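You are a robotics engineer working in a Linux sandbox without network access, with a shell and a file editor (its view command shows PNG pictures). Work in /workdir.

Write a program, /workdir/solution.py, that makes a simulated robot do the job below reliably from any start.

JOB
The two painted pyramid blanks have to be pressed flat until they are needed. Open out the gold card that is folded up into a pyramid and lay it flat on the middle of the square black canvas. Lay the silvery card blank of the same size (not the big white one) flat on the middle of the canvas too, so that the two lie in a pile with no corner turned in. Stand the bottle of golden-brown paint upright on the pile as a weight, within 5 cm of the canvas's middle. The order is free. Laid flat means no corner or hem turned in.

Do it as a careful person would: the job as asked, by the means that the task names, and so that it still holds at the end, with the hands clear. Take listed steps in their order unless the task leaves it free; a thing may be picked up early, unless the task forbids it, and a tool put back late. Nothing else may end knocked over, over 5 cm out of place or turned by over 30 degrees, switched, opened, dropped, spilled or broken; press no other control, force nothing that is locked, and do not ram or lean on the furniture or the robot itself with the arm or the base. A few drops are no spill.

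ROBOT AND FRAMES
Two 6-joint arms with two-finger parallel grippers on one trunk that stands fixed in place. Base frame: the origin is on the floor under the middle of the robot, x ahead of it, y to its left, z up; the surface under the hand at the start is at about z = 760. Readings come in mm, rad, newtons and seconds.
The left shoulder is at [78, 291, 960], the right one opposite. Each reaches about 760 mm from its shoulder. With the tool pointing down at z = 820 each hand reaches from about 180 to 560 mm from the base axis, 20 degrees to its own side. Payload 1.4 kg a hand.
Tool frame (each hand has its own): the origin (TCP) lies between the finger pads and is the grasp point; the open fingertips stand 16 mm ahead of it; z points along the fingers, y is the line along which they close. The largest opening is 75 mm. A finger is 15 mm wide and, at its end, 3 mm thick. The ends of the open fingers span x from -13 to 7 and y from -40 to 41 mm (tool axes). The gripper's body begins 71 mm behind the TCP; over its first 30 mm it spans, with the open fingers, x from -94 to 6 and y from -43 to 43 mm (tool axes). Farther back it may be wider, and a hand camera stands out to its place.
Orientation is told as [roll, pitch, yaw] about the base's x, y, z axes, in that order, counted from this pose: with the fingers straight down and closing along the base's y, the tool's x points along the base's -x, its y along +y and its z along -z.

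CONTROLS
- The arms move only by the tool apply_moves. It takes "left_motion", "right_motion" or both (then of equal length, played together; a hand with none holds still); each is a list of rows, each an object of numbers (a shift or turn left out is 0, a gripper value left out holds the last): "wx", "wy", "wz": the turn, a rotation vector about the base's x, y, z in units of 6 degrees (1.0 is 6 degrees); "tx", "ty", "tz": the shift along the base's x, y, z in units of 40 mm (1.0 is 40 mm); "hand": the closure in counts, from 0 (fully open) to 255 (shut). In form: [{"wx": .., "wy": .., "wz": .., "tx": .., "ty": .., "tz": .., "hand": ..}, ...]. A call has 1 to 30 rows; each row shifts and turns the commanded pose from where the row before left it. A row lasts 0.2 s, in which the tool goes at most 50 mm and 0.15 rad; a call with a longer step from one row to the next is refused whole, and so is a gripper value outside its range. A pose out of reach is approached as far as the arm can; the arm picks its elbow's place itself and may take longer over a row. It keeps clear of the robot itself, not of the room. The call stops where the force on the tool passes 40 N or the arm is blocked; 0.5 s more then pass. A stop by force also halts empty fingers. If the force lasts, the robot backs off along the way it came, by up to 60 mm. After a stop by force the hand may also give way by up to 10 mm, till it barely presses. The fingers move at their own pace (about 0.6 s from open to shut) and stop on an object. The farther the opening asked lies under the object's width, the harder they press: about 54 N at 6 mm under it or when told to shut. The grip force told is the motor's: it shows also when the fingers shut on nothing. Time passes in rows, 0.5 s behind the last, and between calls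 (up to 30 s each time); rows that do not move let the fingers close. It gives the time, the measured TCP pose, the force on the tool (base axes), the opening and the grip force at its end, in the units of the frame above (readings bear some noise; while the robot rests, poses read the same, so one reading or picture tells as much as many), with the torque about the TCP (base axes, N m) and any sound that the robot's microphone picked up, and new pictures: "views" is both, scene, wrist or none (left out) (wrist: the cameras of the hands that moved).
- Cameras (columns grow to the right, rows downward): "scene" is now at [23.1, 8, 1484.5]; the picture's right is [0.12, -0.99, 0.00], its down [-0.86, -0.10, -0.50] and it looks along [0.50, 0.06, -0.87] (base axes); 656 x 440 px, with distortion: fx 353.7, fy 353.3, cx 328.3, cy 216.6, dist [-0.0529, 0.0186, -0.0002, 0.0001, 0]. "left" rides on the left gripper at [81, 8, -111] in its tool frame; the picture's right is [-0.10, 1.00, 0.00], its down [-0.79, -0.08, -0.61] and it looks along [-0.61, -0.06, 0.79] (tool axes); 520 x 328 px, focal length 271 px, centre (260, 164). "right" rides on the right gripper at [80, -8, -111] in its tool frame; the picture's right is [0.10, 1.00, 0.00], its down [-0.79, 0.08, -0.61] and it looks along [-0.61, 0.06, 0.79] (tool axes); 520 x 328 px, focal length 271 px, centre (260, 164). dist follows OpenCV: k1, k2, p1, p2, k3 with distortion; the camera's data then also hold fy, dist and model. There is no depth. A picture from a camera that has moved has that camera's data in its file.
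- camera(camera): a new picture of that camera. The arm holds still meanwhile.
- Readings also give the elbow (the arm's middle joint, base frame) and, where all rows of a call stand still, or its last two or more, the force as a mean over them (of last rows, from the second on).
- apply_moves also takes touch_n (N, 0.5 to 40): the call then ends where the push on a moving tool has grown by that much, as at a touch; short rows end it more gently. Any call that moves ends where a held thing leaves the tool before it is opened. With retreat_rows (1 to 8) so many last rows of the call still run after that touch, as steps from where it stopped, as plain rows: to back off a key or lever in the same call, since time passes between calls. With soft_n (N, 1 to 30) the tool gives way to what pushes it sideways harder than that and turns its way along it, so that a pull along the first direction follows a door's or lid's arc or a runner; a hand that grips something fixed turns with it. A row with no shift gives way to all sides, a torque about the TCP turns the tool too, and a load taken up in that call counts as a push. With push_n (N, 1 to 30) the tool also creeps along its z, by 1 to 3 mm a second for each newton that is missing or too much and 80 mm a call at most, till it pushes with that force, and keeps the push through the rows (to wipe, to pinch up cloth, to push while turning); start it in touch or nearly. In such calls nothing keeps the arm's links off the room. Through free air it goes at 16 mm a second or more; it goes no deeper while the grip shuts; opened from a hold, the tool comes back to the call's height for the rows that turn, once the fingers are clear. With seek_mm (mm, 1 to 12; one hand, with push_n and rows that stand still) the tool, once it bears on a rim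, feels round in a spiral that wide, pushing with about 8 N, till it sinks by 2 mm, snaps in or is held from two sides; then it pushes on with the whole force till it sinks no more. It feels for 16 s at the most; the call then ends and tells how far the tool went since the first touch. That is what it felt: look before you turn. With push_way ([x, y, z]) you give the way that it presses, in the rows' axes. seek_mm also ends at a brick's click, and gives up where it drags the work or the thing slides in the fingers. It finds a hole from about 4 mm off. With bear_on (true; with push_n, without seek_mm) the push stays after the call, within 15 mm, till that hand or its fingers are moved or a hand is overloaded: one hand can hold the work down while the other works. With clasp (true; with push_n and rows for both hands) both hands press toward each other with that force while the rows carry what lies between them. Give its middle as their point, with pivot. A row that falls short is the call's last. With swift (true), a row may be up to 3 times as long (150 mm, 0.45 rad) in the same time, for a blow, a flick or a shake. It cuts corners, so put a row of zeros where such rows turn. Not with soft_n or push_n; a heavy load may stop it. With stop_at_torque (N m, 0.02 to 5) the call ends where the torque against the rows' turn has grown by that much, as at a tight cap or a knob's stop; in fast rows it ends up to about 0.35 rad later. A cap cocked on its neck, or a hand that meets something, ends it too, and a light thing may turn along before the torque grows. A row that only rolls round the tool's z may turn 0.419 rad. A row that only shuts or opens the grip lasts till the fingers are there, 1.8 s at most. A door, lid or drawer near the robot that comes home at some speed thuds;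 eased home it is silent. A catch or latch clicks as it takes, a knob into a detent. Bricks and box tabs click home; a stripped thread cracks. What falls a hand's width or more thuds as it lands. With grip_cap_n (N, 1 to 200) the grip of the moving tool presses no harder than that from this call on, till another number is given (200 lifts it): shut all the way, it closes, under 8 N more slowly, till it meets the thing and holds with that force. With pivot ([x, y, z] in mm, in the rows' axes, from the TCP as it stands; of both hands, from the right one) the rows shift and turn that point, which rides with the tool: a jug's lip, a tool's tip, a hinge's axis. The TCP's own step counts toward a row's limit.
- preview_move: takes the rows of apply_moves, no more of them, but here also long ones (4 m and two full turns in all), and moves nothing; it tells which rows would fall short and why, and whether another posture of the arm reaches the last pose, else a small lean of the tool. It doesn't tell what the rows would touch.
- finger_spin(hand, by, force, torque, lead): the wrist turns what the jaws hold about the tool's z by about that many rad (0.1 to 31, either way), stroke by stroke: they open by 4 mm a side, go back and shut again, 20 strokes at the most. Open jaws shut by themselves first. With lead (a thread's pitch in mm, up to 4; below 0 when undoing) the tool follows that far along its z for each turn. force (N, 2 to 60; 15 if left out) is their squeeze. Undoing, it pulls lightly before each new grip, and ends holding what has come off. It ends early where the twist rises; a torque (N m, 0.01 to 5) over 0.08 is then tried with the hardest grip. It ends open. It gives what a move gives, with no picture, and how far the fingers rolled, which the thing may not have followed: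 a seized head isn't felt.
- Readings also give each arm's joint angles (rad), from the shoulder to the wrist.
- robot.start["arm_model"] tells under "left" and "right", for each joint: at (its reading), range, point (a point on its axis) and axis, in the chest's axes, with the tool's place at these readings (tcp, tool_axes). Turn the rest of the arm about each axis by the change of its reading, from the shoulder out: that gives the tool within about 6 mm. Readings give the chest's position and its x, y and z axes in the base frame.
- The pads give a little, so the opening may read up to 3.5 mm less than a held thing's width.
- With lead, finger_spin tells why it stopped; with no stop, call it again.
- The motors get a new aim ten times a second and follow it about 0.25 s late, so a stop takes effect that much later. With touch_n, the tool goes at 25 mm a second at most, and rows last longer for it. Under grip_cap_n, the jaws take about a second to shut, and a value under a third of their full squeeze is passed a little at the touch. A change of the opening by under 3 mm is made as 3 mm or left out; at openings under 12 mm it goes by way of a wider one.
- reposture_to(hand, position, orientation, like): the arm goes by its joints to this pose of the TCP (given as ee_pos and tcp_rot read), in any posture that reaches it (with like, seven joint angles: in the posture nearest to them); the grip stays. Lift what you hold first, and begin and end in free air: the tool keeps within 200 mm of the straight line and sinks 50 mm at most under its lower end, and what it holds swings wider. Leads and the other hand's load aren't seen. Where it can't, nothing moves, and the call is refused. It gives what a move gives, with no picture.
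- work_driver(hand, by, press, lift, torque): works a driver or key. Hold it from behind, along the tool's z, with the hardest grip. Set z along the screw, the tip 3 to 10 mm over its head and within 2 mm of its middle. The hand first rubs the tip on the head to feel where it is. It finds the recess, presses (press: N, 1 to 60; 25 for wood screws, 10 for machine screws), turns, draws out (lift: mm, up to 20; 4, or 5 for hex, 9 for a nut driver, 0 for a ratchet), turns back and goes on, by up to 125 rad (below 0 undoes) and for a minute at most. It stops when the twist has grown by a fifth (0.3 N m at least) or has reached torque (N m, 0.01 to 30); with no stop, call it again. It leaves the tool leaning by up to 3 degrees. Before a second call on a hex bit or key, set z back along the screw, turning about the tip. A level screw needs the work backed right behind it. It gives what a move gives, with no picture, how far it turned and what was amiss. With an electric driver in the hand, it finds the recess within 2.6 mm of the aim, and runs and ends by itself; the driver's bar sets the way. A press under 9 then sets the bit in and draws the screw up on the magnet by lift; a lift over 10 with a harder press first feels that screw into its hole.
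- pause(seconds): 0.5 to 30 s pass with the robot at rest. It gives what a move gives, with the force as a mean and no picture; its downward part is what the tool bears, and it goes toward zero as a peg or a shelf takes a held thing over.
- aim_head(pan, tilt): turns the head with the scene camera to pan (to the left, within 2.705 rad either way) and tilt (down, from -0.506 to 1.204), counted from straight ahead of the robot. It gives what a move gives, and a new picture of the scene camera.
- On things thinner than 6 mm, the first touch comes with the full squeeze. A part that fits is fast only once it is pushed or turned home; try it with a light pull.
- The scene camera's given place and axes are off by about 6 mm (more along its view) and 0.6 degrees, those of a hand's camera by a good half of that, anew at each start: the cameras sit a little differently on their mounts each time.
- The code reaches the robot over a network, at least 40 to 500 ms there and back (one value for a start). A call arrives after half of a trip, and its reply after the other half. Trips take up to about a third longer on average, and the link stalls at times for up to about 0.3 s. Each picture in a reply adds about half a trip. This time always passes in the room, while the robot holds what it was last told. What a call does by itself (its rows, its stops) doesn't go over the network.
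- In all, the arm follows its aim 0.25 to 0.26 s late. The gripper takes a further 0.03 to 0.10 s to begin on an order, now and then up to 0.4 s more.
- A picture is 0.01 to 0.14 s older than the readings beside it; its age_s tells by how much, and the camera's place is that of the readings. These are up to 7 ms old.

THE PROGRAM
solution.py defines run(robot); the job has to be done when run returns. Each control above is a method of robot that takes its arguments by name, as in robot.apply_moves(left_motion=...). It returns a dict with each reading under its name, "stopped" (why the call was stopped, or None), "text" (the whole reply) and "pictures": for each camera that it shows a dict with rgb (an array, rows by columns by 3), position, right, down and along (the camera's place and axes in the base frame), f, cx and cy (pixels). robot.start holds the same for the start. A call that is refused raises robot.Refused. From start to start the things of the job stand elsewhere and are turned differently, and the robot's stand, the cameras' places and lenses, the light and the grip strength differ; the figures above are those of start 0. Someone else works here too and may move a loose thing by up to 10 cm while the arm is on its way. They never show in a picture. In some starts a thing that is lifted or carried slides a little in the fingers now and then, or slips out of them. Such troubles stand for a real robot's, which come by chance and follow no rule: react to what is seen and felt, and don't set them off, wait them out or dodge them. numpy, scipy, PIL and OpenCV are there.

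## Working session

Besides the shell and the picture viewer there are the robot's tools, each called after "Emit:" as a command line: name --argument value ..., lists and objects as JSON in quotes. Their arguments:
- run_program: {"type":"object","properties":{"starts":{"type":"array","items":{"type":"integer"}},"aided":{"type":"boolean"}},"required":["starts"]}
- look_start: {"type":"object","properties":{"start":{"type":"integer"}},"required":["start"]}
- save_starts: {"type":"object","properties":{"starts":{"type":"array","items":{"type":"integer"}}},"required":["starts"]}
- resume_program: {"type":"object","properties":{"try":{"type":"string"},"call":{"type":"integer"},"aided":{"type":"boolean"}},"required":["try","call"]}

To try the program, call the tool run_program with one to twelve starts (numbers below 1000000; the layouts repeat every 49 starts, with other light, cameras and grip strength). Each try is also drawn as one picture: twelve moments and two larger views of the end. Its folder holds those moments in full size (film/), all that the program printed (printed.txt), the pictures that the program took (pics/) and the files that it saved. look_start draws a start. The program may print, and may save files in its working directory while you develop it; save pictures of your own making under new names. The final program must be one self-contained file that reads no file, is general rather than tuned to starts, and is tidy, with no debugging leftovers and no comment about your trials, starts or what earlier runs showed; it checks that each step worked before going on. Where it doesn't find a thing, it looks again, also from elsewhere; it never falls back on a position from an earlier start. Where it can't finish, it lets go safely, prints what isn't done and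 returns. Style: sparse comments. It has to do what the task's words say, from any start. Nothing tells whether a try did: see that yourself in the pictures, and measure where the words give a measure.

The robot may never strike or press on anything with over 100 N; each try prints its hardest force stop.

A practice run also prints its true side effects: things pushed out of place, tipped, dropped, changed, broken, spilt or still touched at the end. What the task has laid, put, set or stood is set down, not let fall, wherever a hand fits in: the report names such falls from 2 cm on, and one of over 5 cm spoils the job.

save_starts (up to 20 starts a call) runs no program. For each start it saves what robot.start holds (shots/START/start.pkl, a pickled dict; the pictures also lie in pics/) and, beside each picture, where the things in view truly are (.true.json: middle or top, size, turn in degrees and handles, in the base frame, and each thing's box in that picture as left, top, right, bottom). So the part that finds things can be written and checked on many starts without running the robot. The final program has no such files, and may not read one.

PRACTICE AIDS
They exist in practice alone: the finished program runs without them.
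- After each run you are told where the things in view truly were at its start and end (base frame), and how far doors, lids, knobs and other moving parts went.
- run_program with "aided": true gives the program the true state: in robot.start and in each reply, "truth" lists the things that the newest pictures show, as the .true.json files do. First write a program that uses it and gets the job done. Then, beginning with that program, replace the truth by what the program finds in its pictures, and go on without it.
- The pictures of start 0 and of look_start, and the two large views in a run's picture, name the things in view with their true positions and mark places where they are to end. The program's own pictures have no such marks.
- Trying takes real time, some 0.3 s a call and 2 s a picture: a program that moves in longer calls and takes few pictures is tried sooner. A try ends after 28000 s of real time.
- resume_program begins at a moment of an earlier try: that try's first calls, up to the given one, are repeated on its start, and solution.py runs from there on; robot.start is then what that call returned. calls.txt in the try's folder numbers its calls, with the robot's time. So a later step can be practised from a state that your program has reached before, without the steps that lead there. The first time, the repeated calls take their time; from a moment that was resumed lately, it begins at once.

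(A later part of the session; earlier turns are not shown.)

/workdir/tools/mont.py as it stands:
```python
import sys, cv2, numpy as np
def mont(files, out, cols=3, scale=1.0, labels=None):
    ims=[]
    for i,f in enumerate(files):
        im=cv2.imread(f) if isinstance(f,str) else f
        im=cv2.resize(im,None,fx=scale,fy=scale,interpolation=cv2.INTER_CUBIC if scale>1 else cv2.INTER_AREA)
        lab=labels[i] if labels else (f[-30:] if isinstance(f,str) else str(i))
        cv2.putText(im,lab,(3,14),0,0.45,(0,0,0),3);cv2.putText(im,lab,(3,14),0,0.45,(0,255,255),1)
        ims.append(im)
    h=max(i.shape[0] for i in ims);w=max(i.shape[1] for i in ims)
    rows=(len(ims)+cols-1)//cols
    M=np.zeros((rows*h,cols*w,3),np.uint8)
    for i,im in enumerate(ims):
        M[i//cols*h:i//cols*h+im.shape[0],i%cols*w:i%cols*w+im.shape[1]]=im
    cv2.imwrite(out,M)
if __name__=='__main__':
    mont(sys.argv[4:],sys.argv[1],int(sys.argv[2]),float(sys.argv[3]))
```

View /workdir/view/a.png

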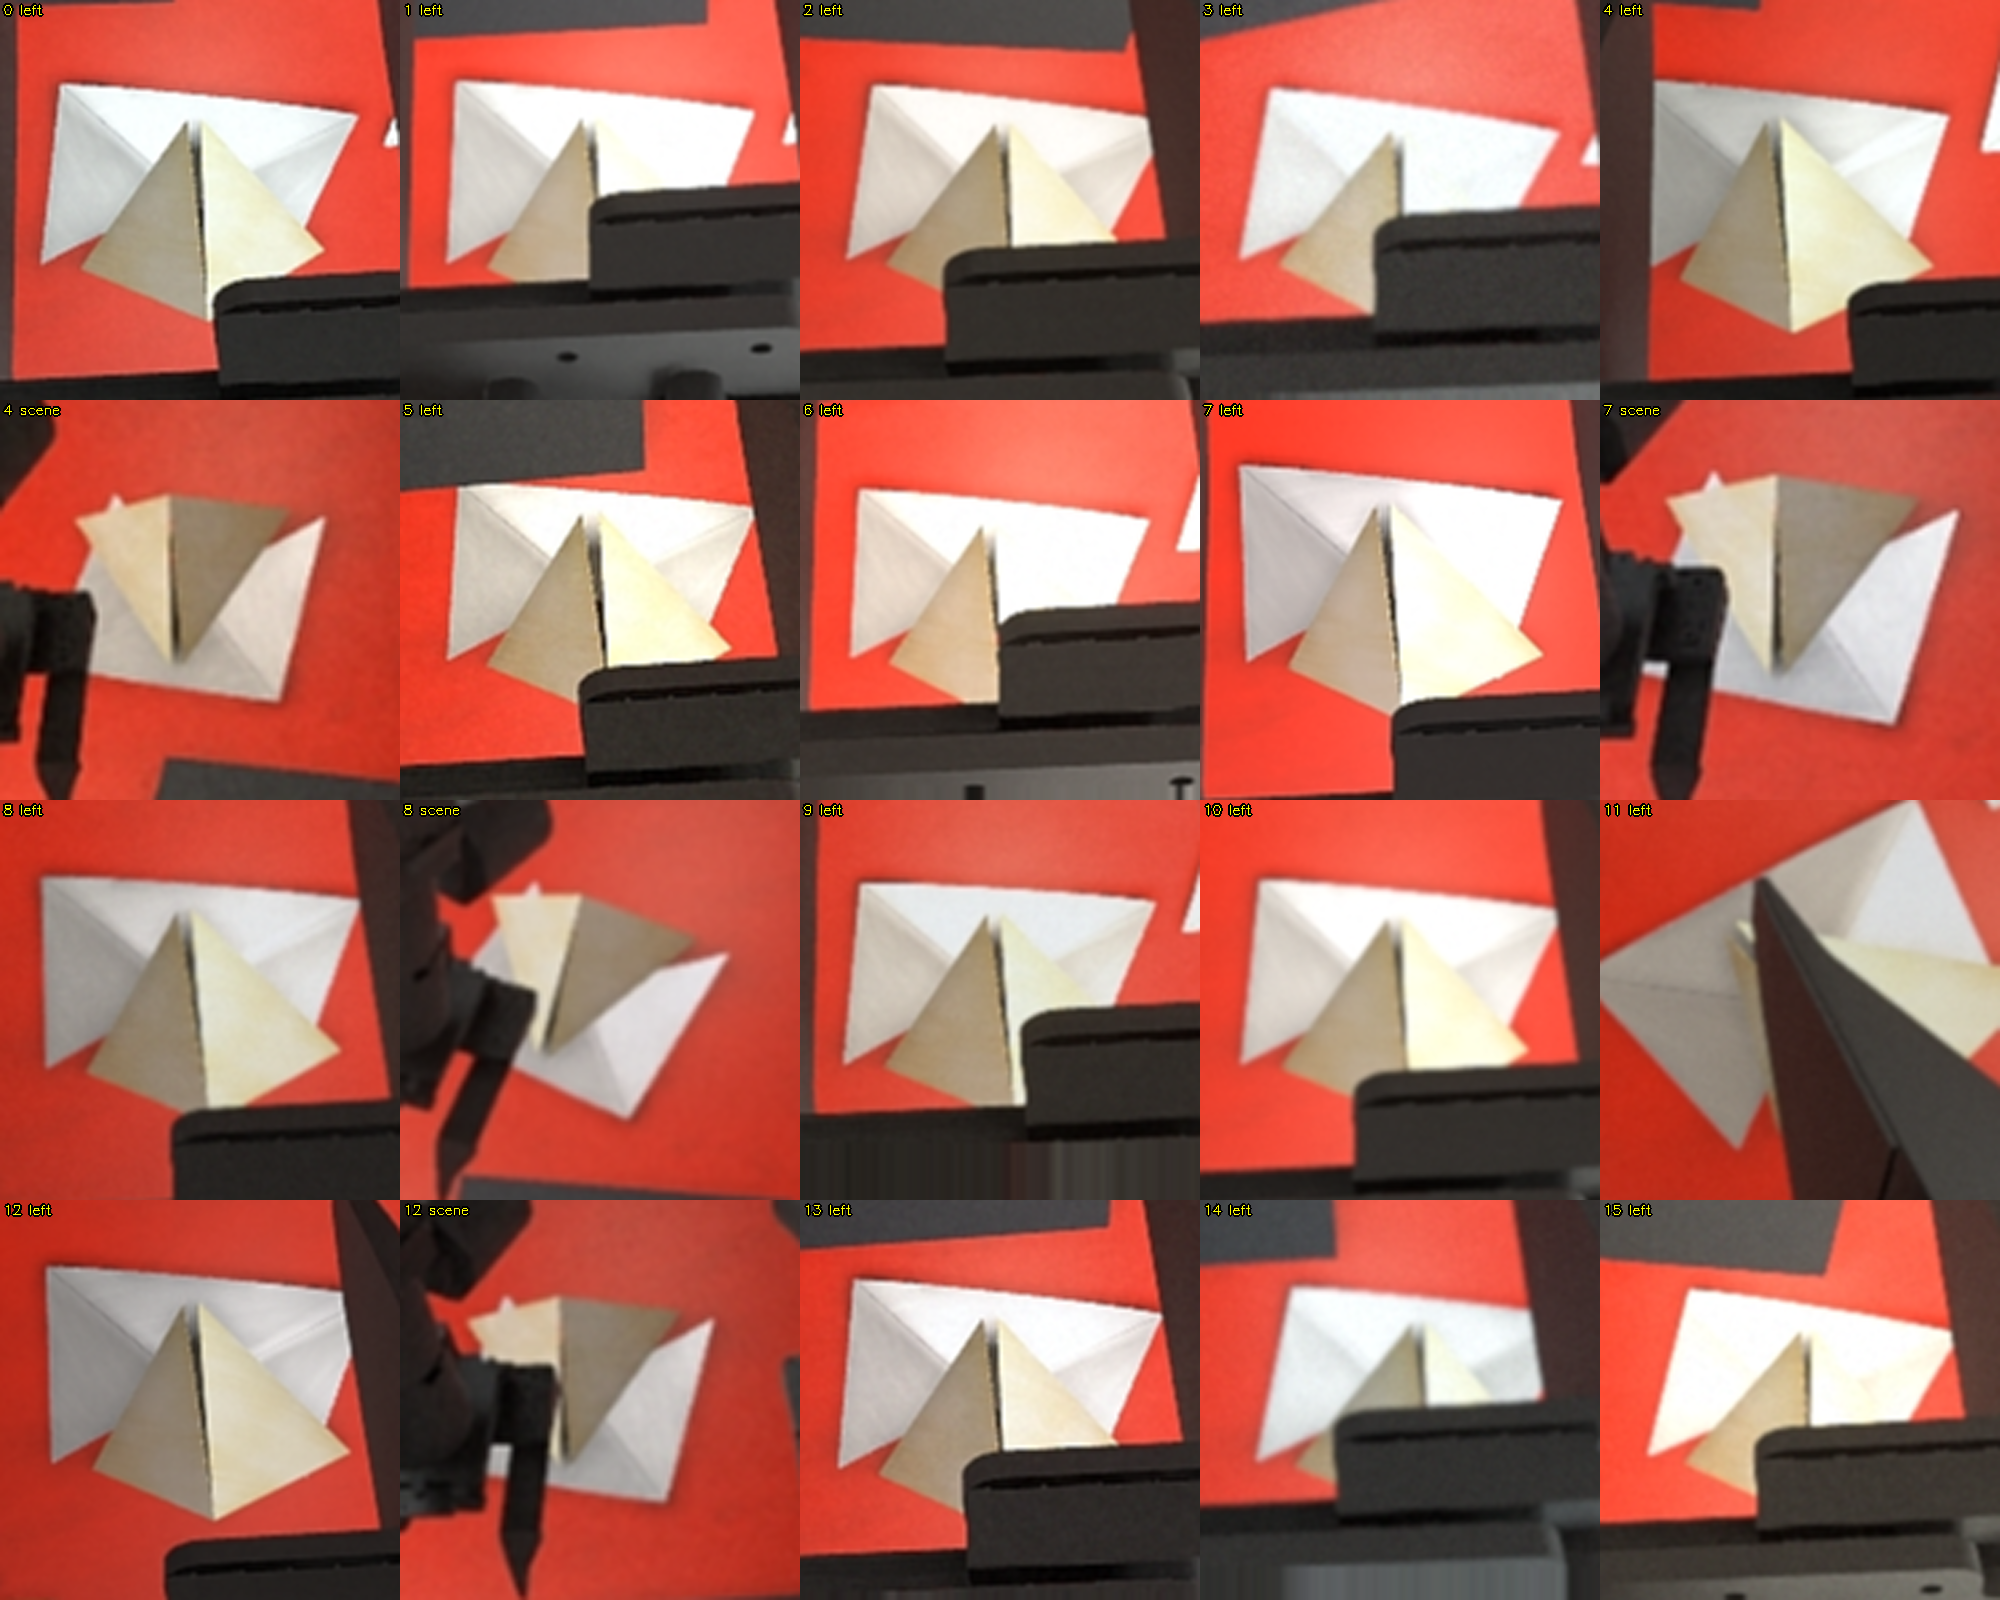

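```bash
cd /workdir && cat > lib0.py <<'E'
import numpy as np, cv2
from scipy.spatial.transform import Rotation as Rot
from scipy.optimize import least_squares
R0=np.diag([-1.,1,-1])
def rv(v): return Rot.from_rotvec(v).as_matrix()
def logR(R): return Rot.from_matrix(R).as_rotvec()
def rpy2R(r): return Rot.from_euler('xyz',r).as_matrix()@R0
def R2rpy(R): return Rot.from_matrix(R@R0).as_euler('xyz')
def toolR(az,tilt,roll=0):
    a,t,r=np.radians([az,tilt,roll])
    return rv([0,0,a])@rv([0,-t,0])@R0@rv([0,0,r])
J=[0,1,3,4,5,6]
class Kin:
    def __init__(s,start,hand):
        m=start['arm_model'][hand]
        c=np.array(start['chest position']);A=np.array(start['chest axes']).T
        s.at=np.array(m['at'])[J];s.rng=np.array(m['range'])[J]
        s.pt=np.array(m['point'])[J]@A.T+c;s.ax=np.array(m['axis'])[J]@A.T
        s.ax/=np.linalg.norm(s.ax,axis=1)[:,None]
        s.tcp=A@np.array(m['tcp'])+c;s.R=Rot.from_matrix(A@np.array(m['tool_axes']).T).as_matrix()
    def fk(s,q,full=False):
        R=np.eye(3);t=np.zeros(3);P=[];A=[]
        Rs=Rot.from_rotvec(s.ax*(np.asarray(q)-s.at)[:,None]).as_matrix()
        for i in range(6):
            P.append(R@s.pt[i]+t);A.append(R@s.ax[i])
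            t=t+R@(s.pt[i]-Rs[i]@s.pt[i]);R=R@Rs[i]
        if full: return R@s.tcp+t,R@s.R,np.array(P),np.array(A)
        return R@s.tcp+t,R@s.R
    def ik(s,p,R,q0=None,margin=0.03,n=60):
        q=np.array(s.at if q0 is None else q0,float)
        lo,hi=s.rng[:,0]+margin,s.rng[:,1]-margin
        for _ in range(n):
            pp,RR,P,A=s.fk(q,True)
            e=np.r_[p-pp,200*logR(R@RR.T)]
            if np.linalg.norm(e)<0.05: break
            Jm=np.r_[np.cross(A,pp-P).T,200*A.T]
            dq=np.linalg.solve(Jm.T@Jm+100*np.eye(6),Jm.T@e)
            q=np.clip(q+dq*min(1,0.4/max(abs(dq).max(),1e-9)),lo,hi)
        return q,np.linalg.norm(e)
class Bot:
    def __init__(s,robot,verbose=False):
        s.r=robot;s.last=robot.start;s.v=verbose
        s.cmd={h:s.pose(h) for h in('left','right')}
        if 'arm_model' in robot.start: s.kin={h:Kin(robot.start,h) for h in('left','right')}
    def pose(s,h): return np.array(s.last[h+'_ee_pos']),rpy2R(s.last[h+'_tcp_rot'])
    def rows(s,h,p,R,n,hand=None):
        p0,Rc=s.cmd[h];d=(np.array(p)-p0)/n/40;w=np.degrees(logR(R@Rc.T))/n/6
        row=dict(tx=d[0],ty=d[1],tz=d[2],wx=w[0],wy=w[1],wz=w[2])
        row={k:float(v) for k,v in row.items()}
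        if hand is not None: row['hand']=hand
        return [dict(row) for _ in range(n)]
    def go(s,h,p=None,R=None,hand=None,step=35,n=None,rest=0,tag='',**kw):
        T=h if isinstance(h,dict) else {h:(p,R,hand)}
        T={k:(s.cmd[k][0] if v[0] is None else np.array(v[0],float),s.cmd[k][1] if v[1] is None else v[1],v[2]) for k,v in T.items()}
        if n is None: n=max(1,*[int(np.ceil(max(np.linalg.norm(v[0]-s.cmd[k][0])/step,np.linalg.norm(logR(v[1]@s.cmd[k][1].T))/0.13))) for k,v in T.items()])
        rows={k+'_motion':s.rows(k,v[0],v[1],n,v[2])+[{} for _ in range(rest)] for k,v in T.items()}
        N=n+rest
        views=kw.pop('views',None)
        for i in range(0,N,30):
            k2=dict(kw)
            if views and i+30>=N: k2['views']=views
            s.last=s.r.apply_moves(**{k:v[i:i+30] for k,v in rows.items()},**k2)
            if s.last['stopped']: break
        for k,v in T.items():
            s.cmd[k]=(v[0],v[1]) if not s.last['stopped'] else s.pose(k)
            pm,Rm=s.pose(k)
            print(tag,k,'t',s.last['t'],'cmd',v[0].round(1),'err',(pm-v[0]).round(1),'rot',np.degrees(logR(Rm@v[1].T)).round(1),'F',s.last[k+'_contact_force'],'open',s.last[k+'_opening'],s.last[k+'_finger_force'],'q',np.round(s.last[k+'_joint angles'],2)[J],s.last['stopped'] or '')
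        if s.v: print(s.last['text'])
        s.truth()
        return s.last
    def truth(s,r=None):
        for t in (r or s.last).get('truth') or []:
            if t['name'] in('folded gold pyramid','top silver blank'): print('    T',t['name'][:10],np.array(t['own_corners']).astype(int).tolist(),t['top_z'],t['lies_open'],t['centre'])
E
python3 - <<'E'
import pickle,numpy as np
from lib0 import *
d=pickle.load(open('shots/0/start.pkl','rb'))
k=Kin(d,'left')
for roll in (0,60,90,110):
  out=[]
  for tilt in (0,15,30,45,60,75,90):
    best=None;q=None
    for r in range(300,850,5):
        q2,e=k.ik(np.array([60+r,300,776.]),toolR(0,tilt,roll),q)
        if e<1: best=r;q=q2;qb=q2
    out.append((tilt,best))
  print(roll,out,qb.round(2))
E
cat > solution.py <<'E'
import sys,os
print(os.getcwd(),os.listdir('.'))
sys.path.insert(0,'/workdir')
from lib0 import *
def run(robot):
    b=Bot(robot,True)
    print([m for m in dir(robot) if not m.startswith('_')])
    b.go({'left':([260,470,1050],toolR(35,0),None),'right':([260,-470,1050],toolR(-35,0),None)})
    r=robot.aim_head(pan=0.0,tilt=0.95);print(r['text']);print(r.keys())
    b.v=False
    b.go('left',[480,200,930],toolR(-15,10),views='both')
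    b.go('left',[500,180,860],toolR(-15,10),views='both')
    b.go('left',[560,170,830],toolR(-15,25),views='both')
    b.go('left',[540,170,800],toolR(-15,25),hand=255,rest=3,views='both')
    b.go('right',[380,-100,900],toolR(60,30),views='both')
    b.go('left',[540,170,830],toolR(-15,45,90),hand=0,rest=3,views='both')
    robot.camera(camera='right')
    print(robot.preview_move(left_motion=[dict(tx=10.)])['text'])
E
```

```text
0 [(0, 490), (15, 550), (30, 615), (45, 675), (60, 720), (75, 750), (90, 755)] [-0.    1.76  0.42 -0.61  1.57  0.  ]
60 [(0, 510), (15, 570), (30, 635), (45, 690), (60, 730), (75, 750), (90, 750)] [ 0.06  1.89  0.24 -0.56  1.63 -1.05]
90 [(0, 530), (15, 595), (30, 655), (45, 705), (60, 735), (75, 750), (90, 740)] [ 0.08  1.88  0.36 -0.67  1.65 -1.57]
110 [(0, 545), (15, 610), (30, 665), (45, 715), (60, 745), (75, 750), (90, 735)] [ 0.07  1.94  0.29 -0.66  1.64 -1.92]
```

Emit:
run_program --starts '[0]' --aided true

```text
start 0: the program ran to its end; ended at 16 s after 10 calls; force stops 0; side effects: none; picture: runs/005_start0/film.png
truly, at the start (base frame, mm): folded gold pyramid middle [726.0, 142.0, 792.0], its own corners [[603.0, 150.0, 767.0], [603.0, 141.0, 767.0], [789.0, 32.0, 762.0], [795.0, 248.0, 762.0]], 73% lying open; middle of the canvas top [343.0, 19.0, 775.0], turned -5.0 degrees; top silver blank middle [672.0, 139.0, 764.0], its own corners [[774.0, 1.0, 764.0], [828.0, 210.0, 761.0], [615.0, 263.0, 767.0], [558.0, 59.0, 766.0]], 100% lying open; gold paint bottle middle [597.0, -277.0, 807.0], turned 134.0 degrees; black canvas panel middle [343.0, 19.0, 768.0], turned -5.0 degrees; gold paint cap middle [597.0, -277.0, 849.0], turned 134.0 degrees; dial middle [290.0, -470.0, 808.0],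 turned to 0.0 degrees (shut 0.0, open 355.0); kitchen timer middle [290.0, -470.0, 777.0], turned 100.0 degrees
truly, at the end (base frame, mm): folded gold pyramid middle [726.0, 142.0, 792.0], its own corners [[603.0, 150.0, 767.0], [603.0, 141.0, 767.0], [789.0, 32.0, 762.0], [795.0, 248.0, 762.0]], 73% lying open; middle of the canvas top [343.0, 19.0, 775.0], turned -5.0 degrees; top silver blank middle [672.0, 139.0, 761.0], its own corners [[774.0, 1.0, 761.0], [828.0, 210.0, 761.0], [615.0, 263.0, 763.0], [558.0, 58.0, 763.0]], 100% lying open; gold paint bottle middle [597.0, -277.0, 807.0], turned 134.0 degrees; black canvas panel middle [343.0, 19.0, 768.0], turned -5.0 degrees; big white pyramid blank middle [564.0, 436.0, 761.0], its own corners [[426.0, 594.0, 762.0], [361.0, 334.0, 761.0], [656.0, 286.0, 764.0], [698.0, 545.0, 765.0]], 100% lying open; gold paint cap middle [597.0, -277.0, 849.0], turned 134.0 degrees
truly, parts that move: dial turns from 0 (shut) to 355 (open) degrees: 0 at the start, 0 to 0 on the way, 0 at the end
 tilt', 'truth', 'pictures'])
 left t 6.4 cmd [480. 200. 930.] err [ 12.5 -93.8 -11.7] rot [  1.   -1.6 -10.1] F [-11.6, 5.9, -2.8] open 74.9 0.0 q [ 0.43  0.86  0.83  1.26  1.6  -0.01] 
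    T folded gol [[603, 150, 767], [603, 141, 767], [789, 32, 762], [795, 248, 762]] 851.0 0.73 [726.0, 142.0, 792.0]
    T top silver [[774, 1, 764], [828, 210, 761], [615, 263, 767], [558, 59, 766]] 767.0 1.0 [672.0, 139.0, 764.0]
 left t 7.8 cmd [500. 180. 860.] err [ 13.4 -93.5 -10.3] rot [  1.3  -1.4 -10.5] F [-10.6, 5.6, -1.1] open 74.9 0.1 q [0.45 1.04 0.78 1.14 1.6  0.  ] 
    T folded gol [[603, 150, 767], [603, 141, 767], [789, 32, 762], [795, 248, 762]] 851.0 0.73 [726.0, 142.0, 792.0]
    T top silver [[774, 1, 764], [828, 210, 761], [615, 263, 767], [558, 59, 766]] 767.0 1.0 [672.0, 139.0, 764.0]
 left t 9.1 cmd [560. 170. 830.] err [ 10.  -98.8 -12.7] rot [ 3.8 -1.3 -9.5] F [-7.5, 3.1, 0.2] open 74.9 0.1 q [ 0.44  1.04  0.92  0.74  1.64 -0.02] 
    T folded gol [[603, 150, 767], [603, 141, 767], [789, 32, 762], [795, 248, 762]] 851.0 0.73 [726.0, 142.0, 792.0]
    T top silver [[774, 1, 764], [828, 210, 761], [615, 263, 767], [558, 59, 766]] 767.0 1.0 [672.0, 139.0, 764.0]
 left t 10.8 cmd [540. 170. 800.] err [ 12.3 -94.4 -19.1] rot [ 4.1 -0.9 -9.8] F [5.1, -2.3, 0.3] open 0.0 40.2 q [ 0.45  1.01  1.14  0.56  1.65 -0.01] 
    T folded gol [[603, 150, 767], [603, 141, 767], [789, 32, 762], [795, 248, 762]] 851.0 0.73 [726.0, 142.0, 792.0]
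    T top silver [[774, 1, 761], [828, 210, 761], [615, 263, 763], [558, 58, 763]] 765.0 1.0 [672.0, 139.0, 761.0]
 right t 14.4 cmd [ 380. -100.  900.] err [ -0.3 123.1 -15.6] rot [-2.8 -5.   9.5] F [-5.2, -5.2, 0.0] open 74.9 0.1 q [ 0.78  0.44  1.7   0.48  1.44 -0.42] 
    T folded gol [[603, 150, 767], [603, 141, 767], [789, 32, 762], [795, 248, 762]] 851.0 0.73 [726.0, 142.0, 792.0]
    T top silver [[774, 1, 761], [828, 210, 761], [615, 263, 763], [558, 58, 763]] 765.0 1.0 [672.0, 139.0, 761.0]
 left t 15.7 cmd [540. 170. 830.] err [ 16.7 -90.5 -42.5] rot [-32.7  22.4  54.3] F [-0.1, 0.1, 1.5] open 74.9 0.0 q [ 0.48  0.97  1.22  0.48  1.72 -0.23] 
    T folded gol [[603, 150, 767], [603, 141, 767], [789, 32, 762], [795, 248, 762]] 851.0 0.73 [726.0, 142.0, 792.0]
    T top silver [[774, 1, 761], [828, 210, 761], [615, 263, 763], [558, 58, 763]] 765.0 1.0 [672.0, 139.0, 761.0]
left hand would fall short: row 1 (row 1: the arm is stretched; short by 331.0 mm and 0.0 rad; no clear posture reaches the last pose from here)
```

```bash
cd /workdir; ls runs/005_start0 runs/005_start0/pics runs/005_start0/film; cut -c1-300 runs/005_start0/printed.txt | head -60; cat runs/005_start0/calls.txt | cut -c1-300
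```

```text
runs/005_start0:
calls.txt
film
film.png
pics
printed.txt
solution.py

runs/005_start0/film:
00_0s.png
01_4s.png
02_4s.png
03_6s.png
04_8s.png
05_9s.png
06_9s.png
07_11s.png
08_14s.png
09_16s.png
10_16s.png
11_16s.png

runs/005_start0/pics:
000_left.json
000_left.png
000_right.json
000_right.png
000_scene.json
000_scene.png
002_scene.json
002_scene.png
003_left.json
003_left.png
003_scene.json
003_scene.png
004_left.json
004_left.png
004_scene.json
004_scene.png
005_left.json
005_left.png
005_scene.json
005_scene.png
006_left.json
006_left.png
006_scene.json
006_scene.png
007_right.json
007_right.png
007_scene.json
007_scene.png
008_left.json
008_left.png
008_scene.json
008_scene.png
009_right.json
009_right.png
/workdir/runs/005_start0 ['.link', 'solution.py', 'printed.txt', 'pics']
['Refused', 'start']
 left t 2.2 cmd [ 260.  470. 1050.] err [ 12.8 -97.  -15.3] rot [  0.4  -0.5 -10.5] F [-2.2, -1.4, -3.3] open 74.9 0.1 q [-0.34 -0.    1.61  1.52  1.57  0.08] 
 right t 2.2 cmd [ 260. -470. 1050.] err [ -1.7 125.6 -15.8] rot [-0.4 -0.4 11.6] F [-2.1, 2.2, -1.4] open 74.9 0.1 q [-0.25 -0.09  1.69  1.53  1.57  0.16] 
t: 2.2
left_ee_pos: [272.8, 373.0, 1034.7]
left_tcp_rot: [0.002, -0.011, 0.428]
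left_contact_force: [-2.2, -1.4, -3.3]
left_wrist_torque: [0.03, -0.04, 0.03]
left_opening: 74.9
left_finger_force: 0.1
left_joint angles: [-0.344, -0.002, 0.0, 1.607, 1.525, 1.574, 0.084]
left_elbow: [78.0, 307.0, 1223.9]
left hand out of reach, approached as far as the arm can: row 8 (row 8: joint 4 at its end (1 is at the shoulder); short by 10.0 mm and 0.017 rad)
right_ee_pos: [258.3, -344.4, 1034.2]
right_tcp_rot: [-0.002, -0.01, -0.408]
right_contact_force: [-2.1, 2.2, -1.4]
right_wrist_torque: [-0.07, -0.01, 0.02]
right_opening: 74.9
right_finger_force: 0.1
right_joint angles: [-0.251, -0.086, 0.0, 1.689, 1.527, 1.574, 0.157]
right_elbow: [57.9, -299.0, 1223.0]
right hand out of reach, approached as far as the arm can: row 8 (row 8: joint 4 at its end (1 is at the shoulder); short by 24.0 mm and 0.035 rad)
left joints allow a turn about the tool's z of: [1.571, -1.396]
right joints allow a turn about the tool's z of: [0.873, -1.222]
chest position: [0.0, -0.1, 960.1]
chest axes: [[1.0, 0.0, 0.0], [0.0, 1.0, 0.0], [0.0, 0.0, 1.0]]
head pan, tilt: [0.115, 1.047]
    T folded gol [[603, 150, 767], [603, 141, 767], [789, 32, 762], [795, 248, 762]] 851.0 0.73 [726.0, 142.0, 792.0]
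    T top silver [[774, 1, 764], [828, 210, 761], [615, 263, 767], [558, 59, 766]] 767.0 1.0 [672.0, 139.0, 764.0]
t: 3.5
left_ee_pos: [272.8, 373.1, 1034.7]
left_tcp_rot: [0.003, -0.011, 0.428]
left_contact_force: [-2.2, -2.1, -1.9]
left_wrist_torque: [-0.02, -0.02, 0.01]
left_opening: 74.9
left_finger_force: 0.1
left_joint angles: [-0.344, -0.002, 0.0, 1.607, 1.525, 1.574, 0.084]
left_elbow: [78.0, 307.0, 1223.9]
right_ee_pos: [258.3, -344.5, 1034.3]
right_tcp_rot: [-0.002, -0.01, -0.408]
right_contact_force: [-2.2, 0.8, -1.8]
right_wrist_torque: [-0.01, -0.05, -0.02]
right_opening: 74.9
right_finger_force: 0.0
right_joint angles: [-0.251, -0.086, 0.0, 1.689, 1.527, 1.574, 0.157]
right_elbow: [57.9, -299.0, 1223.0]
chest position: [0.0, -0.1, 960.1]
chest axes: [[1.0, 0.0, 0.0], [0.0, 1.0, 0.0], [0.0, 0.0, 1.0]]
head pan, tilt: [0.002, 0.948]
dict_keys(['stopped', 'text', 't', 'left_ee_pos', 'left_tcp_rot', 'left_contact_force', 'left_wrist_torque', 'left_opening', 'left_finger_force', 'left_joint angles', 'left_elbow', 'right_ee_pos', 'right_tcp_rot', 'right_contact_force', 'right_wrist_torque', 'right_opening', 'right_finger_force', 'r
 left t 6.4 cmd [480. 200. 930.] err [ 12.5 -93.8 -11.7] rot [  1.   -1.6 -10.1] F [-11.6, 5.9, -2.8] open 74.9 0.0 q [ 0.43  0.86  0.83  1.26  1.6  -0.01] 
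    T folded gol [[603, 150, 767], [603, 141, 767], [789, 32, 762], [795, 248, 762]] 851.0 0.73 [726.0, 142.0, 792.0]
    T top silver [[774, 1, 764], [828, 210, 761], [615, 263, 767], [558, 59, 766]] 767.0 1.0 [672.0, 139.0, 764.0]
 left t 7.8 cmd [500. 180. 860.] err [ 13.4 -93.5 -10.3] rot [  1.3  -1.4 -10.5] F [-10.6, 5.6, -1.1] open 74.9 0.1 q [0.45 1.04 0.78 1.14 1.6  0.  ] 
    T folded gol [[603, 150, 767], [603, 141, 767], [789, 32, 762], [795, 248, 762]] 851.0 0.73 [726.0, 142.0, 792.0]
    T top silver [[774, 1, 764], [828, 210, 761], [615, 263, 767], [558, 59, 766]] 767.0 1.0 [672.0, 139.0, 764.0]
 left t 9.1 cmd [560. 170. 830.] err [ 10.  -98.8 -12.7] rot [ 3.8 -1.3 -9.5] F [-7.5, 3.1, 0.2] open 74.9 0.1 q [ 0.44  1.04  0.92  0.74  1.64 -0.02] 
    T folded gol [[603, 150, 767], [603, 141, 767], [789, 32, 762], [795, 248, 762]] 851.0 0.73 [726.0, 142.0, 792.0]
    T top silver [[774, 1, 764], [828, 210, 761], [615, 263, 767], [558, 59, 766]] 767.0 1.0 [672.0, 139.0, 764.0]
1 2.2 s apply_moves
2 3.5 s aim_head
3 6.4 s apply_moves
4 7.8 s apply_moves
5 9.1 s apply_moves
6 10.8 s apply_moves
7 14.4 s apply_moves
8 15.7 s apply_moves
9 15.9 s camera
10 16.1 s preview_move
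```

View /workdir/runs/005_start0/film.png

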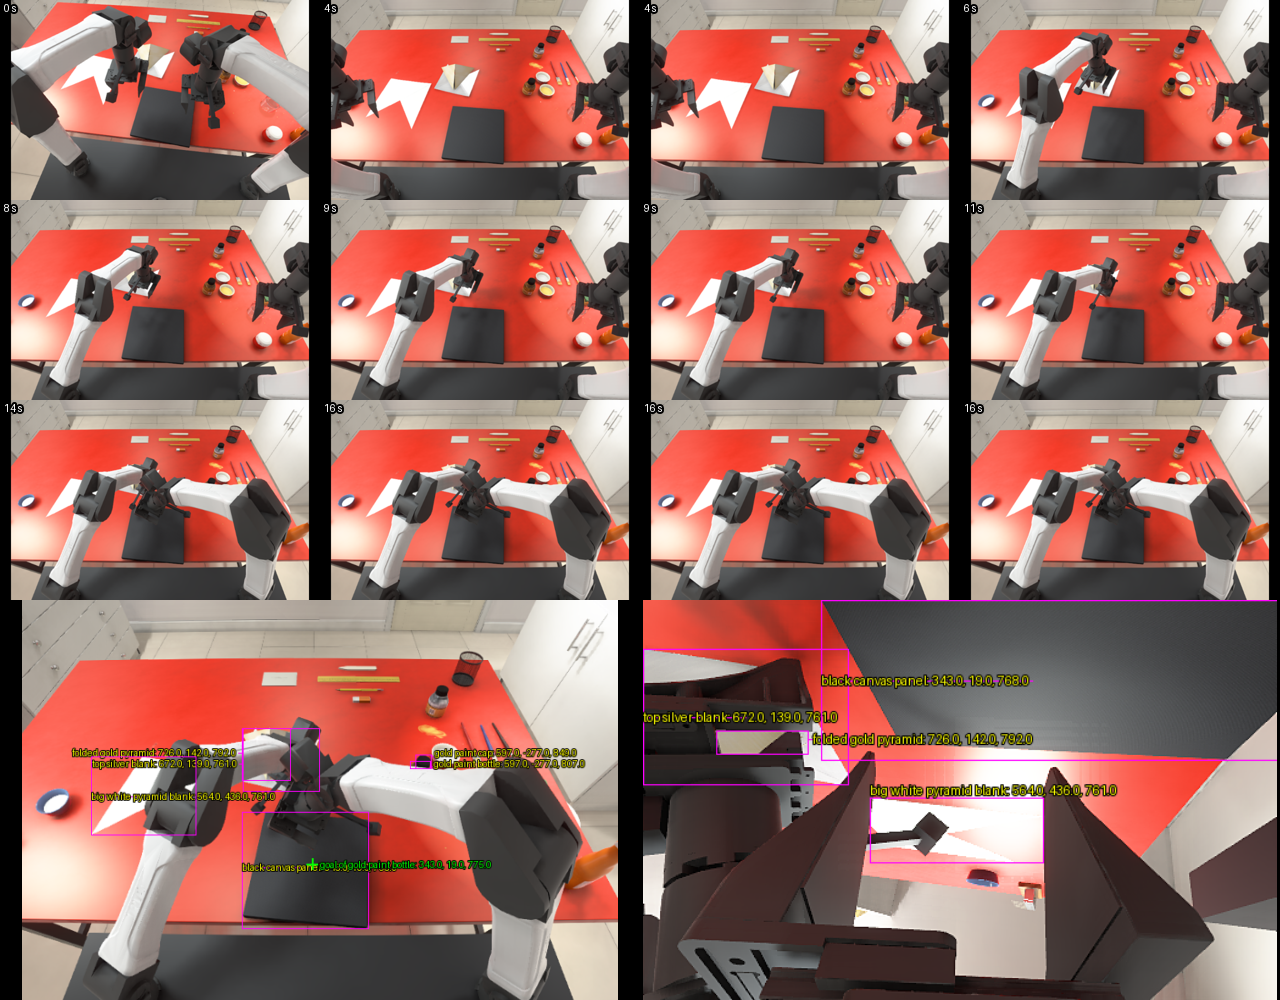

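```bash
cd /workdir && python3 tools/mont.py view/a.png 3 1.2 runs/005_start0/pics/00{3,4,5,6}_left.png runs/005_start0/pics/00{7,9}_right.png; python3 tools/mont.py view/b.png 1 2.5 runs/005_start0/pics/002_scene.png; tail -25 runs/005_start0/printed.txt | cut -c1-200 | grep -v ' T '
```

```text
right_joint angles: [-0.251, -0.086, 0.0, 1.689, 1.527, 1.574, 0.157]
right_elbow: [57.9, -299.0, 1223.0]
chest position: [0.0, -0.1, 960.1]
chest axes: [[1.0, 0.0, 0.0], [0.0, 1.0, 0.0], [0.0, 0.0, 1.0]]
head pan, tilt: [0.002, 0.948]
dict_keys(['stopped', 'text', 't', 'left_ee_pos', 'left_tcp_rot', 'left_contact_force', 'left_wrist_torque', 'left_opening', 'left_finger_force', 'left_joint angles', 'left_elbow', 'right_ee_pos', 'ri
 left t 6.4 cmd [480. 200. 930.] err [ 12.5 -93.8 -11.7] rot [  1.   -1.6 -10.1] F [-11.6, 5.9, -2.8] open 74.9 0.0 q [ 0.43  0.86  0.83  1.26  1.6  -0.01] 
 left t 7.8 cmd [500. 180. 860.] err [ 13.4 -93.5 -10.3] rot [  1.3  -1.4 -10.5] F [-10.6, 5.6, -1.1] open 74.9 0.1 q [0.45 1.04 0.78 1.14 1.6  0.  ] 
 left t 9.1 cmd [560. 170. 830.] err [ 10.  -98.8 -12.7] rot [ 3.8 -1.3 -9.5] F [-7.5, 3.1, 0.2] open 74.9 0.1 q [ 0.44  1.04  0.92  0.74  1.64 -0.02] 
 left t 10.8 cmd [540. 170. 800.] err [ 12.3 -94.4 -19.1] rot [ 4.1 -0.9 -9.8] F [5.1, -2.3, 0.3] open 0.0 40.2 q [ 0.45  1.01  1.14  0.56  1.65 -0.01] 
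 right t 14.4 cmd [ 380. -100.  900.] err [ -0.3 123.1 -15.6] rot [-2.8 -5.   9.5] F [-5.2, -5.2, 0.0] open 74.9 0.1 q [ 0.78  0.44  1.7   0.48  1.44 -0.42] 
 left t 15.7 cmd [540. 170. 830.] err [ 16.7 -90.5 -42.5] rot [-32.7  22.4  54.3] F [-0.1, 0.1, 1.5] open 74.9 0.0 q [ 0.48  0.97  1.22  0.48  1.72 -0.23] 
left hand would fall short: row 1 (row 1: the arm is stretched; short by 331.0 mm and 0.0 rad; no clear posture reaches the last pose from here)
```

View /workdir/view/a.png

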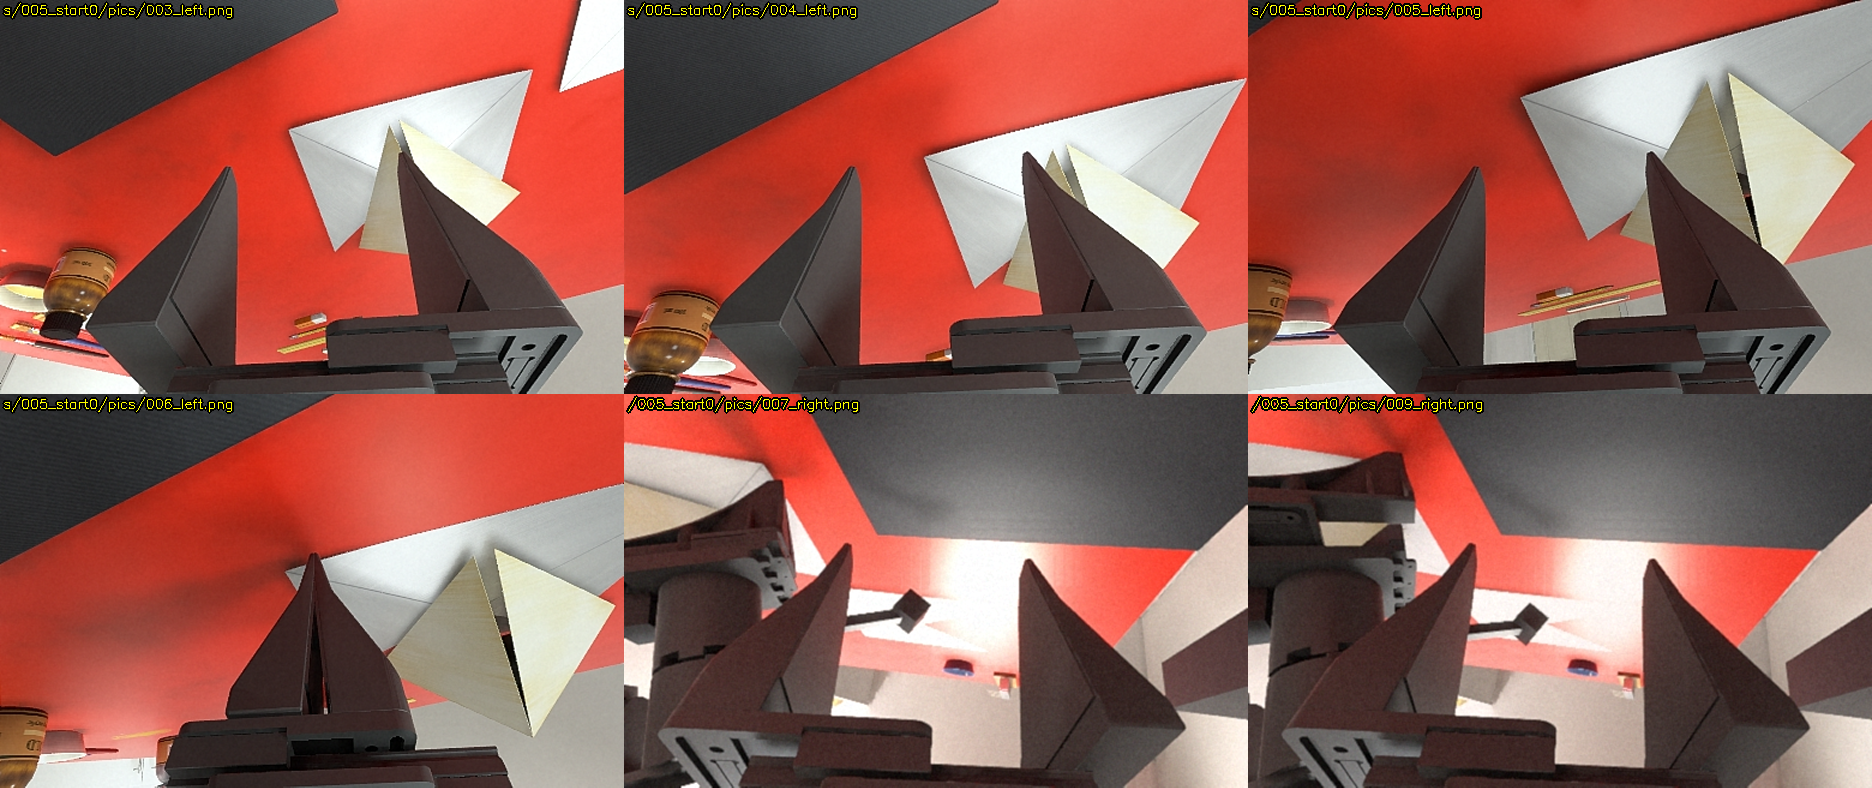

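View /workdir/view/b.png

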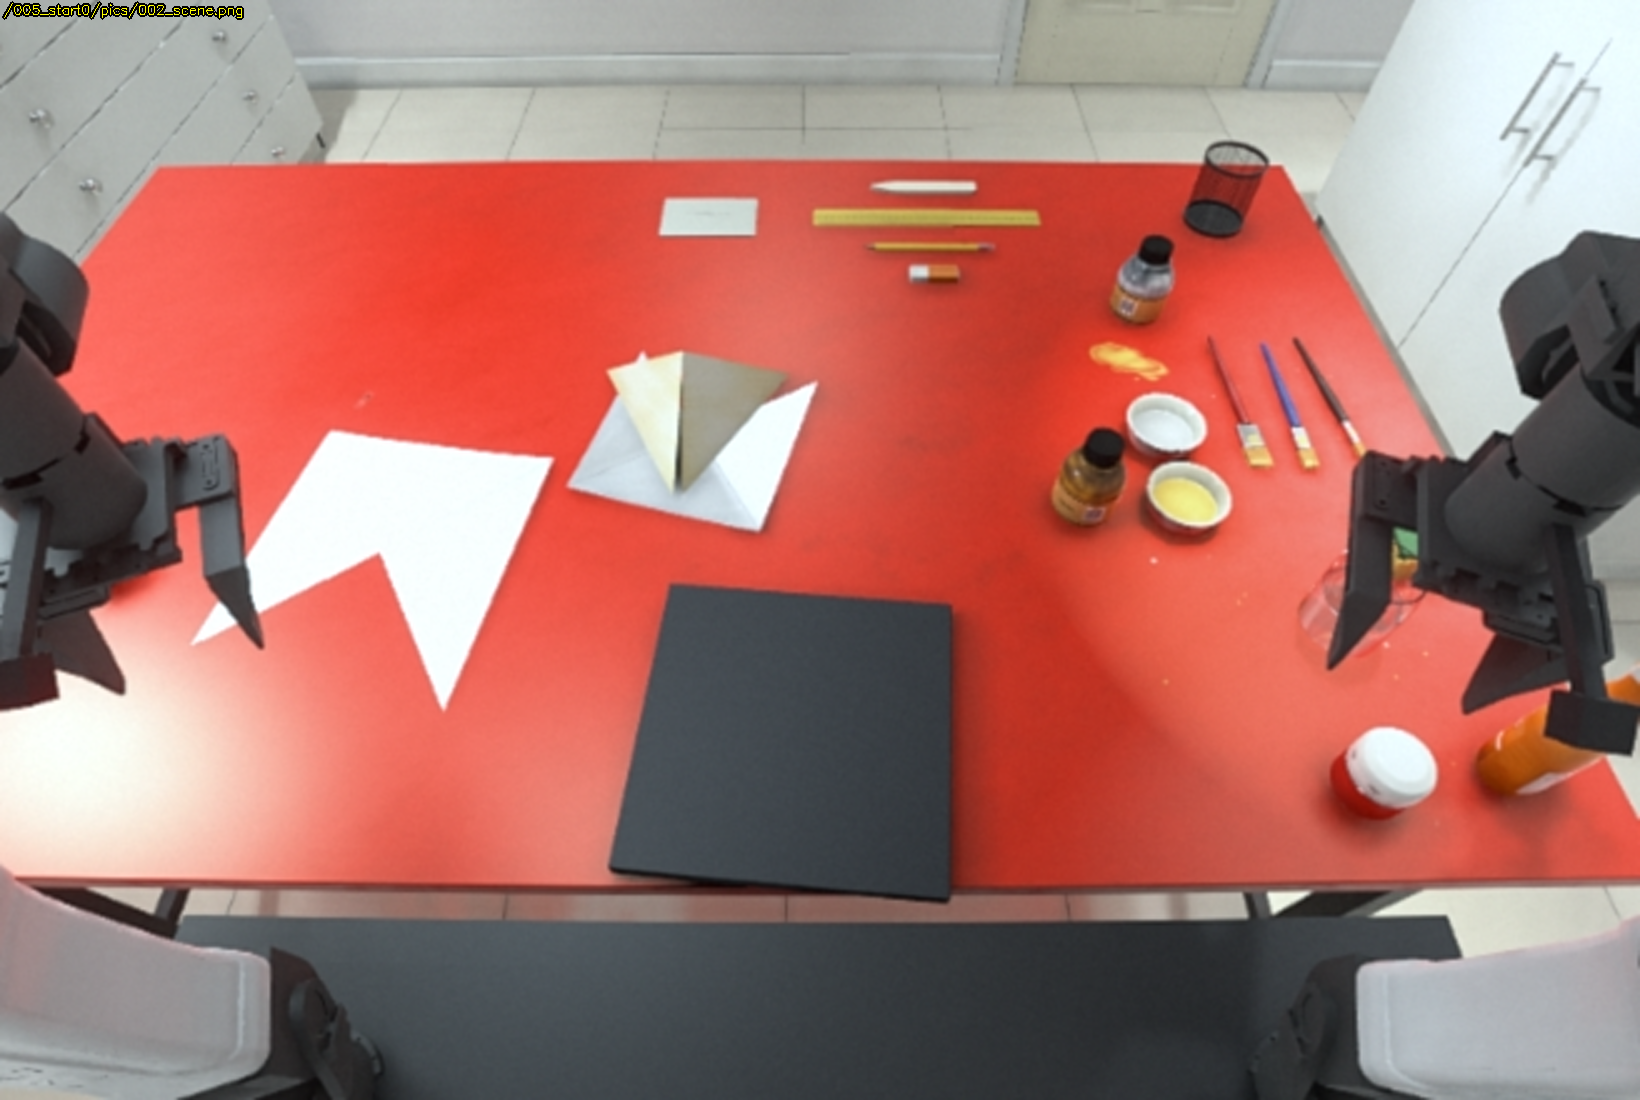

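```bash
cd /workdir && python3 - <<'E'
s=open('lib0.py').read()
i=s.index('class Bot:')
s=s[:i]+'''
import pickle,os
class Bot:
    def __init__(s,robot,verbose=False,resume=None):
        s.r=robot;s.last=robot.start;s.v=verbose;s.hist={};s.T={}
        s.cmd={h:s.pose(h) for h in('left','right')}
        s.kin={h:Kin(robot.start,h) for h in('left','right')} if 'arm_model' in robot.start else None
        if resume:
            s.kin,H=pickle.load(open('/workdir/runs/'+resume+'/state.pkl','rb'))
            k=min(H,key=lambda t:abs(t-s.last['t']));s.cmd=H[k];s.hist={t:v for t,v in H.items() if t<=k};print('resumed',k,s.last['t'])
        s.truth(quiet=True)
    def pose(s,h): return np.array(s.last[h+'_ee_pos']),rpy2R(s.last[h+'_tcp_rot'])
    def q(s,h): return np.array(s.last[h+'_joint angles'])[J]
    def path(s,h,p,R,n,joint):
        p0,Rc=s.cmd[h];K=s.kin[h]
        q0,_=K.ik(p0,Rc,s.q(h));q1,e=K.ik(p,R,q0)
        if e>1: print('!! IK',h,p,round(e,1),q1.round(2))
        if joint:
            out=[K.fk(q0+(q1-q0)*(i+1)/n) for i in range(n)]
            out[-1]=(p,R);return out
        w=logR(R@Rc.T)
        return [(p0+(p-p0)*(i+1)/n,rv(w*(i+1)/n)@Rc) for i in range(n)]
    def go(s,h,p=None,R=None,hand=None,step=35,n=None,rest=0,tag='',joint=False,**kw):
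        T=h if isinstance(h,dict) else {h:(p,R,hand)}
        T={k:(s.cmd[k][0] if v[0] is None else np.array(v[0],float),s.cmd[k][1] if v[1] is None else v[1],v[2]) for k,v in T.items()}
        if n is None:
            n=max(1,*[int(np.ceil(max(np.linalg.norm(v[0]-s.cmd[k][0])/step,np.linalg.norm(logR(v[1]@s.cmd[k][1].T))/0.12))) for k,v in T.items()])
            if joint: n=int(n*1.2+1)
        return s.play({k:(s.path(k,v[0],v[1],n,joint)+[v[:2]]*rest,v[2]) for k,v in T.items()},tag,**kw)
    def play(s,P,tag='',**kw):
        rows={}
        for k,(pts,hand) in P.items():
            pp,Rp=s.cmd[k];rows[k+'_motion']=L=[]
            for p,R in pts:
                d=(p-pp)/40;w=np.degrees(logR(R@Rp.T))/6
                L.append({a:float(v) for a,v in zip(('tx','ty','tz','wx','wy','wz'),np.r_[d,w]) if abs(v)>1e-7})
                if hand is not None: L[-1]['hand']=hand
                pp,Rp=p,R
        N=len(L);views=kw.pop('views',None)
        for i in range(0,N,30):
            k2=dict(kw)
            if views and i+30>=N: k2['views']=views
            s.last=s.r.apply_moves(**{k:v[i:i+30] for k,v in rows.items()},**k2)
            short='out of reach' in s.last['text']
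            if s.last['stopped'] or short: break
        for k,(pts,hand) in P.items():
            v=pts[-1]
            s.cmd[k]=(v[0],v[1]) if not (s.last['stopped'] or short) else s.pose(k)
            pm,Rm=s.pose(k)
            if 'push_n' in kw: s.cmd[k]=(pm,s.cmd[k][1])
            print(f"{tag} {k[0]} t={s.last['t']} cmd {v[0].round(0)} err {(pm-v[0]).round(1)} rot {np.degrees(logR(Rm@v[1].T)).round(1)} F {s.last[k+'_contact_force']} o {s.last[k+'_opening']} {s.last[k+'_finger_force']}",s.last['stopped'] or '')
        for l in s.last['text'].split('\\n'):
            if not any(l.startswith(x) for x in('t:','left_','right_','chest','head pan','pictures','left joints','right joints','truth')): print('   >',l[:250])
        s.hist[s.last['t']]=dict(s.cmd);pickle.dump((s.kin,s.hist),open('state.pkl','wb'))
        if views: s.truth()
        return s.last
    def truth(s,r=None,quiet=False):
        for t in (r or s.last).get('truth') or []:
            old=s.T.get(t['name']);s.T[t['name']]=t
            if not quiet and 'own_corners' in t and (old is None or old['own_corners']!=t['own_corners'] or old['top_z']!=t['top_z']): print('    T',t['name'][:10],np.array(t['own_corners']).astype(int).tolist(),t['top_z'],t['lies_open'],t['centre'])
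    def az(s,h,p): return np.degrees(np.arctan2(p[1]-(300 if h=='left' else -300),p[0]-60))
    def park(s):
        s.go({'left':([260,470,1000],toolR(35,10),None),'right':([260,-470,1000],toolR(-35,10),None)},joint=True)
        s.last=s.r.aim_head(pan=0.0,tilt=0.95);s.truth()
'''
open('lib0.py','w').write(s)
E
cat > solution.py <<'E'
import sys,os
sys.path.insert(0,'/workdir')
from lib0 import *
def run(robot):
    b=Bot(robot)
    b.park()
    print(b.kin['left'].fk(b.q('left'))[0]-b.pose('left')[0])
    R=toolR(-13,45,90)
    b.go('left',[600,170,950],R,hand=255,joint=True)
    b.go('right',[520,-150,880],toolR(45,25),joint=True,views='both')
    b.go('left',[718,144,885],R,views='both')
    print(b.kin['left'].fk(b.q('left'))[0]-b.pose('left')[0])
    for z in (855,835,815,795,780):
        b.go({'left':([718,144,z],R,None),'right':(None,None,None)},step=7,views='both')
    b.go({'left':([718,144,900],R,None),'right':(None,None,None)},step=15,views='both')
    b.go({'left':([600,300,950],R,None),'right':(None,None,None)},views='both')
    robot.pause(seconds=5)
    b.truth(robot.camera(camera='scene'))
E
```

```text
(no output)
```

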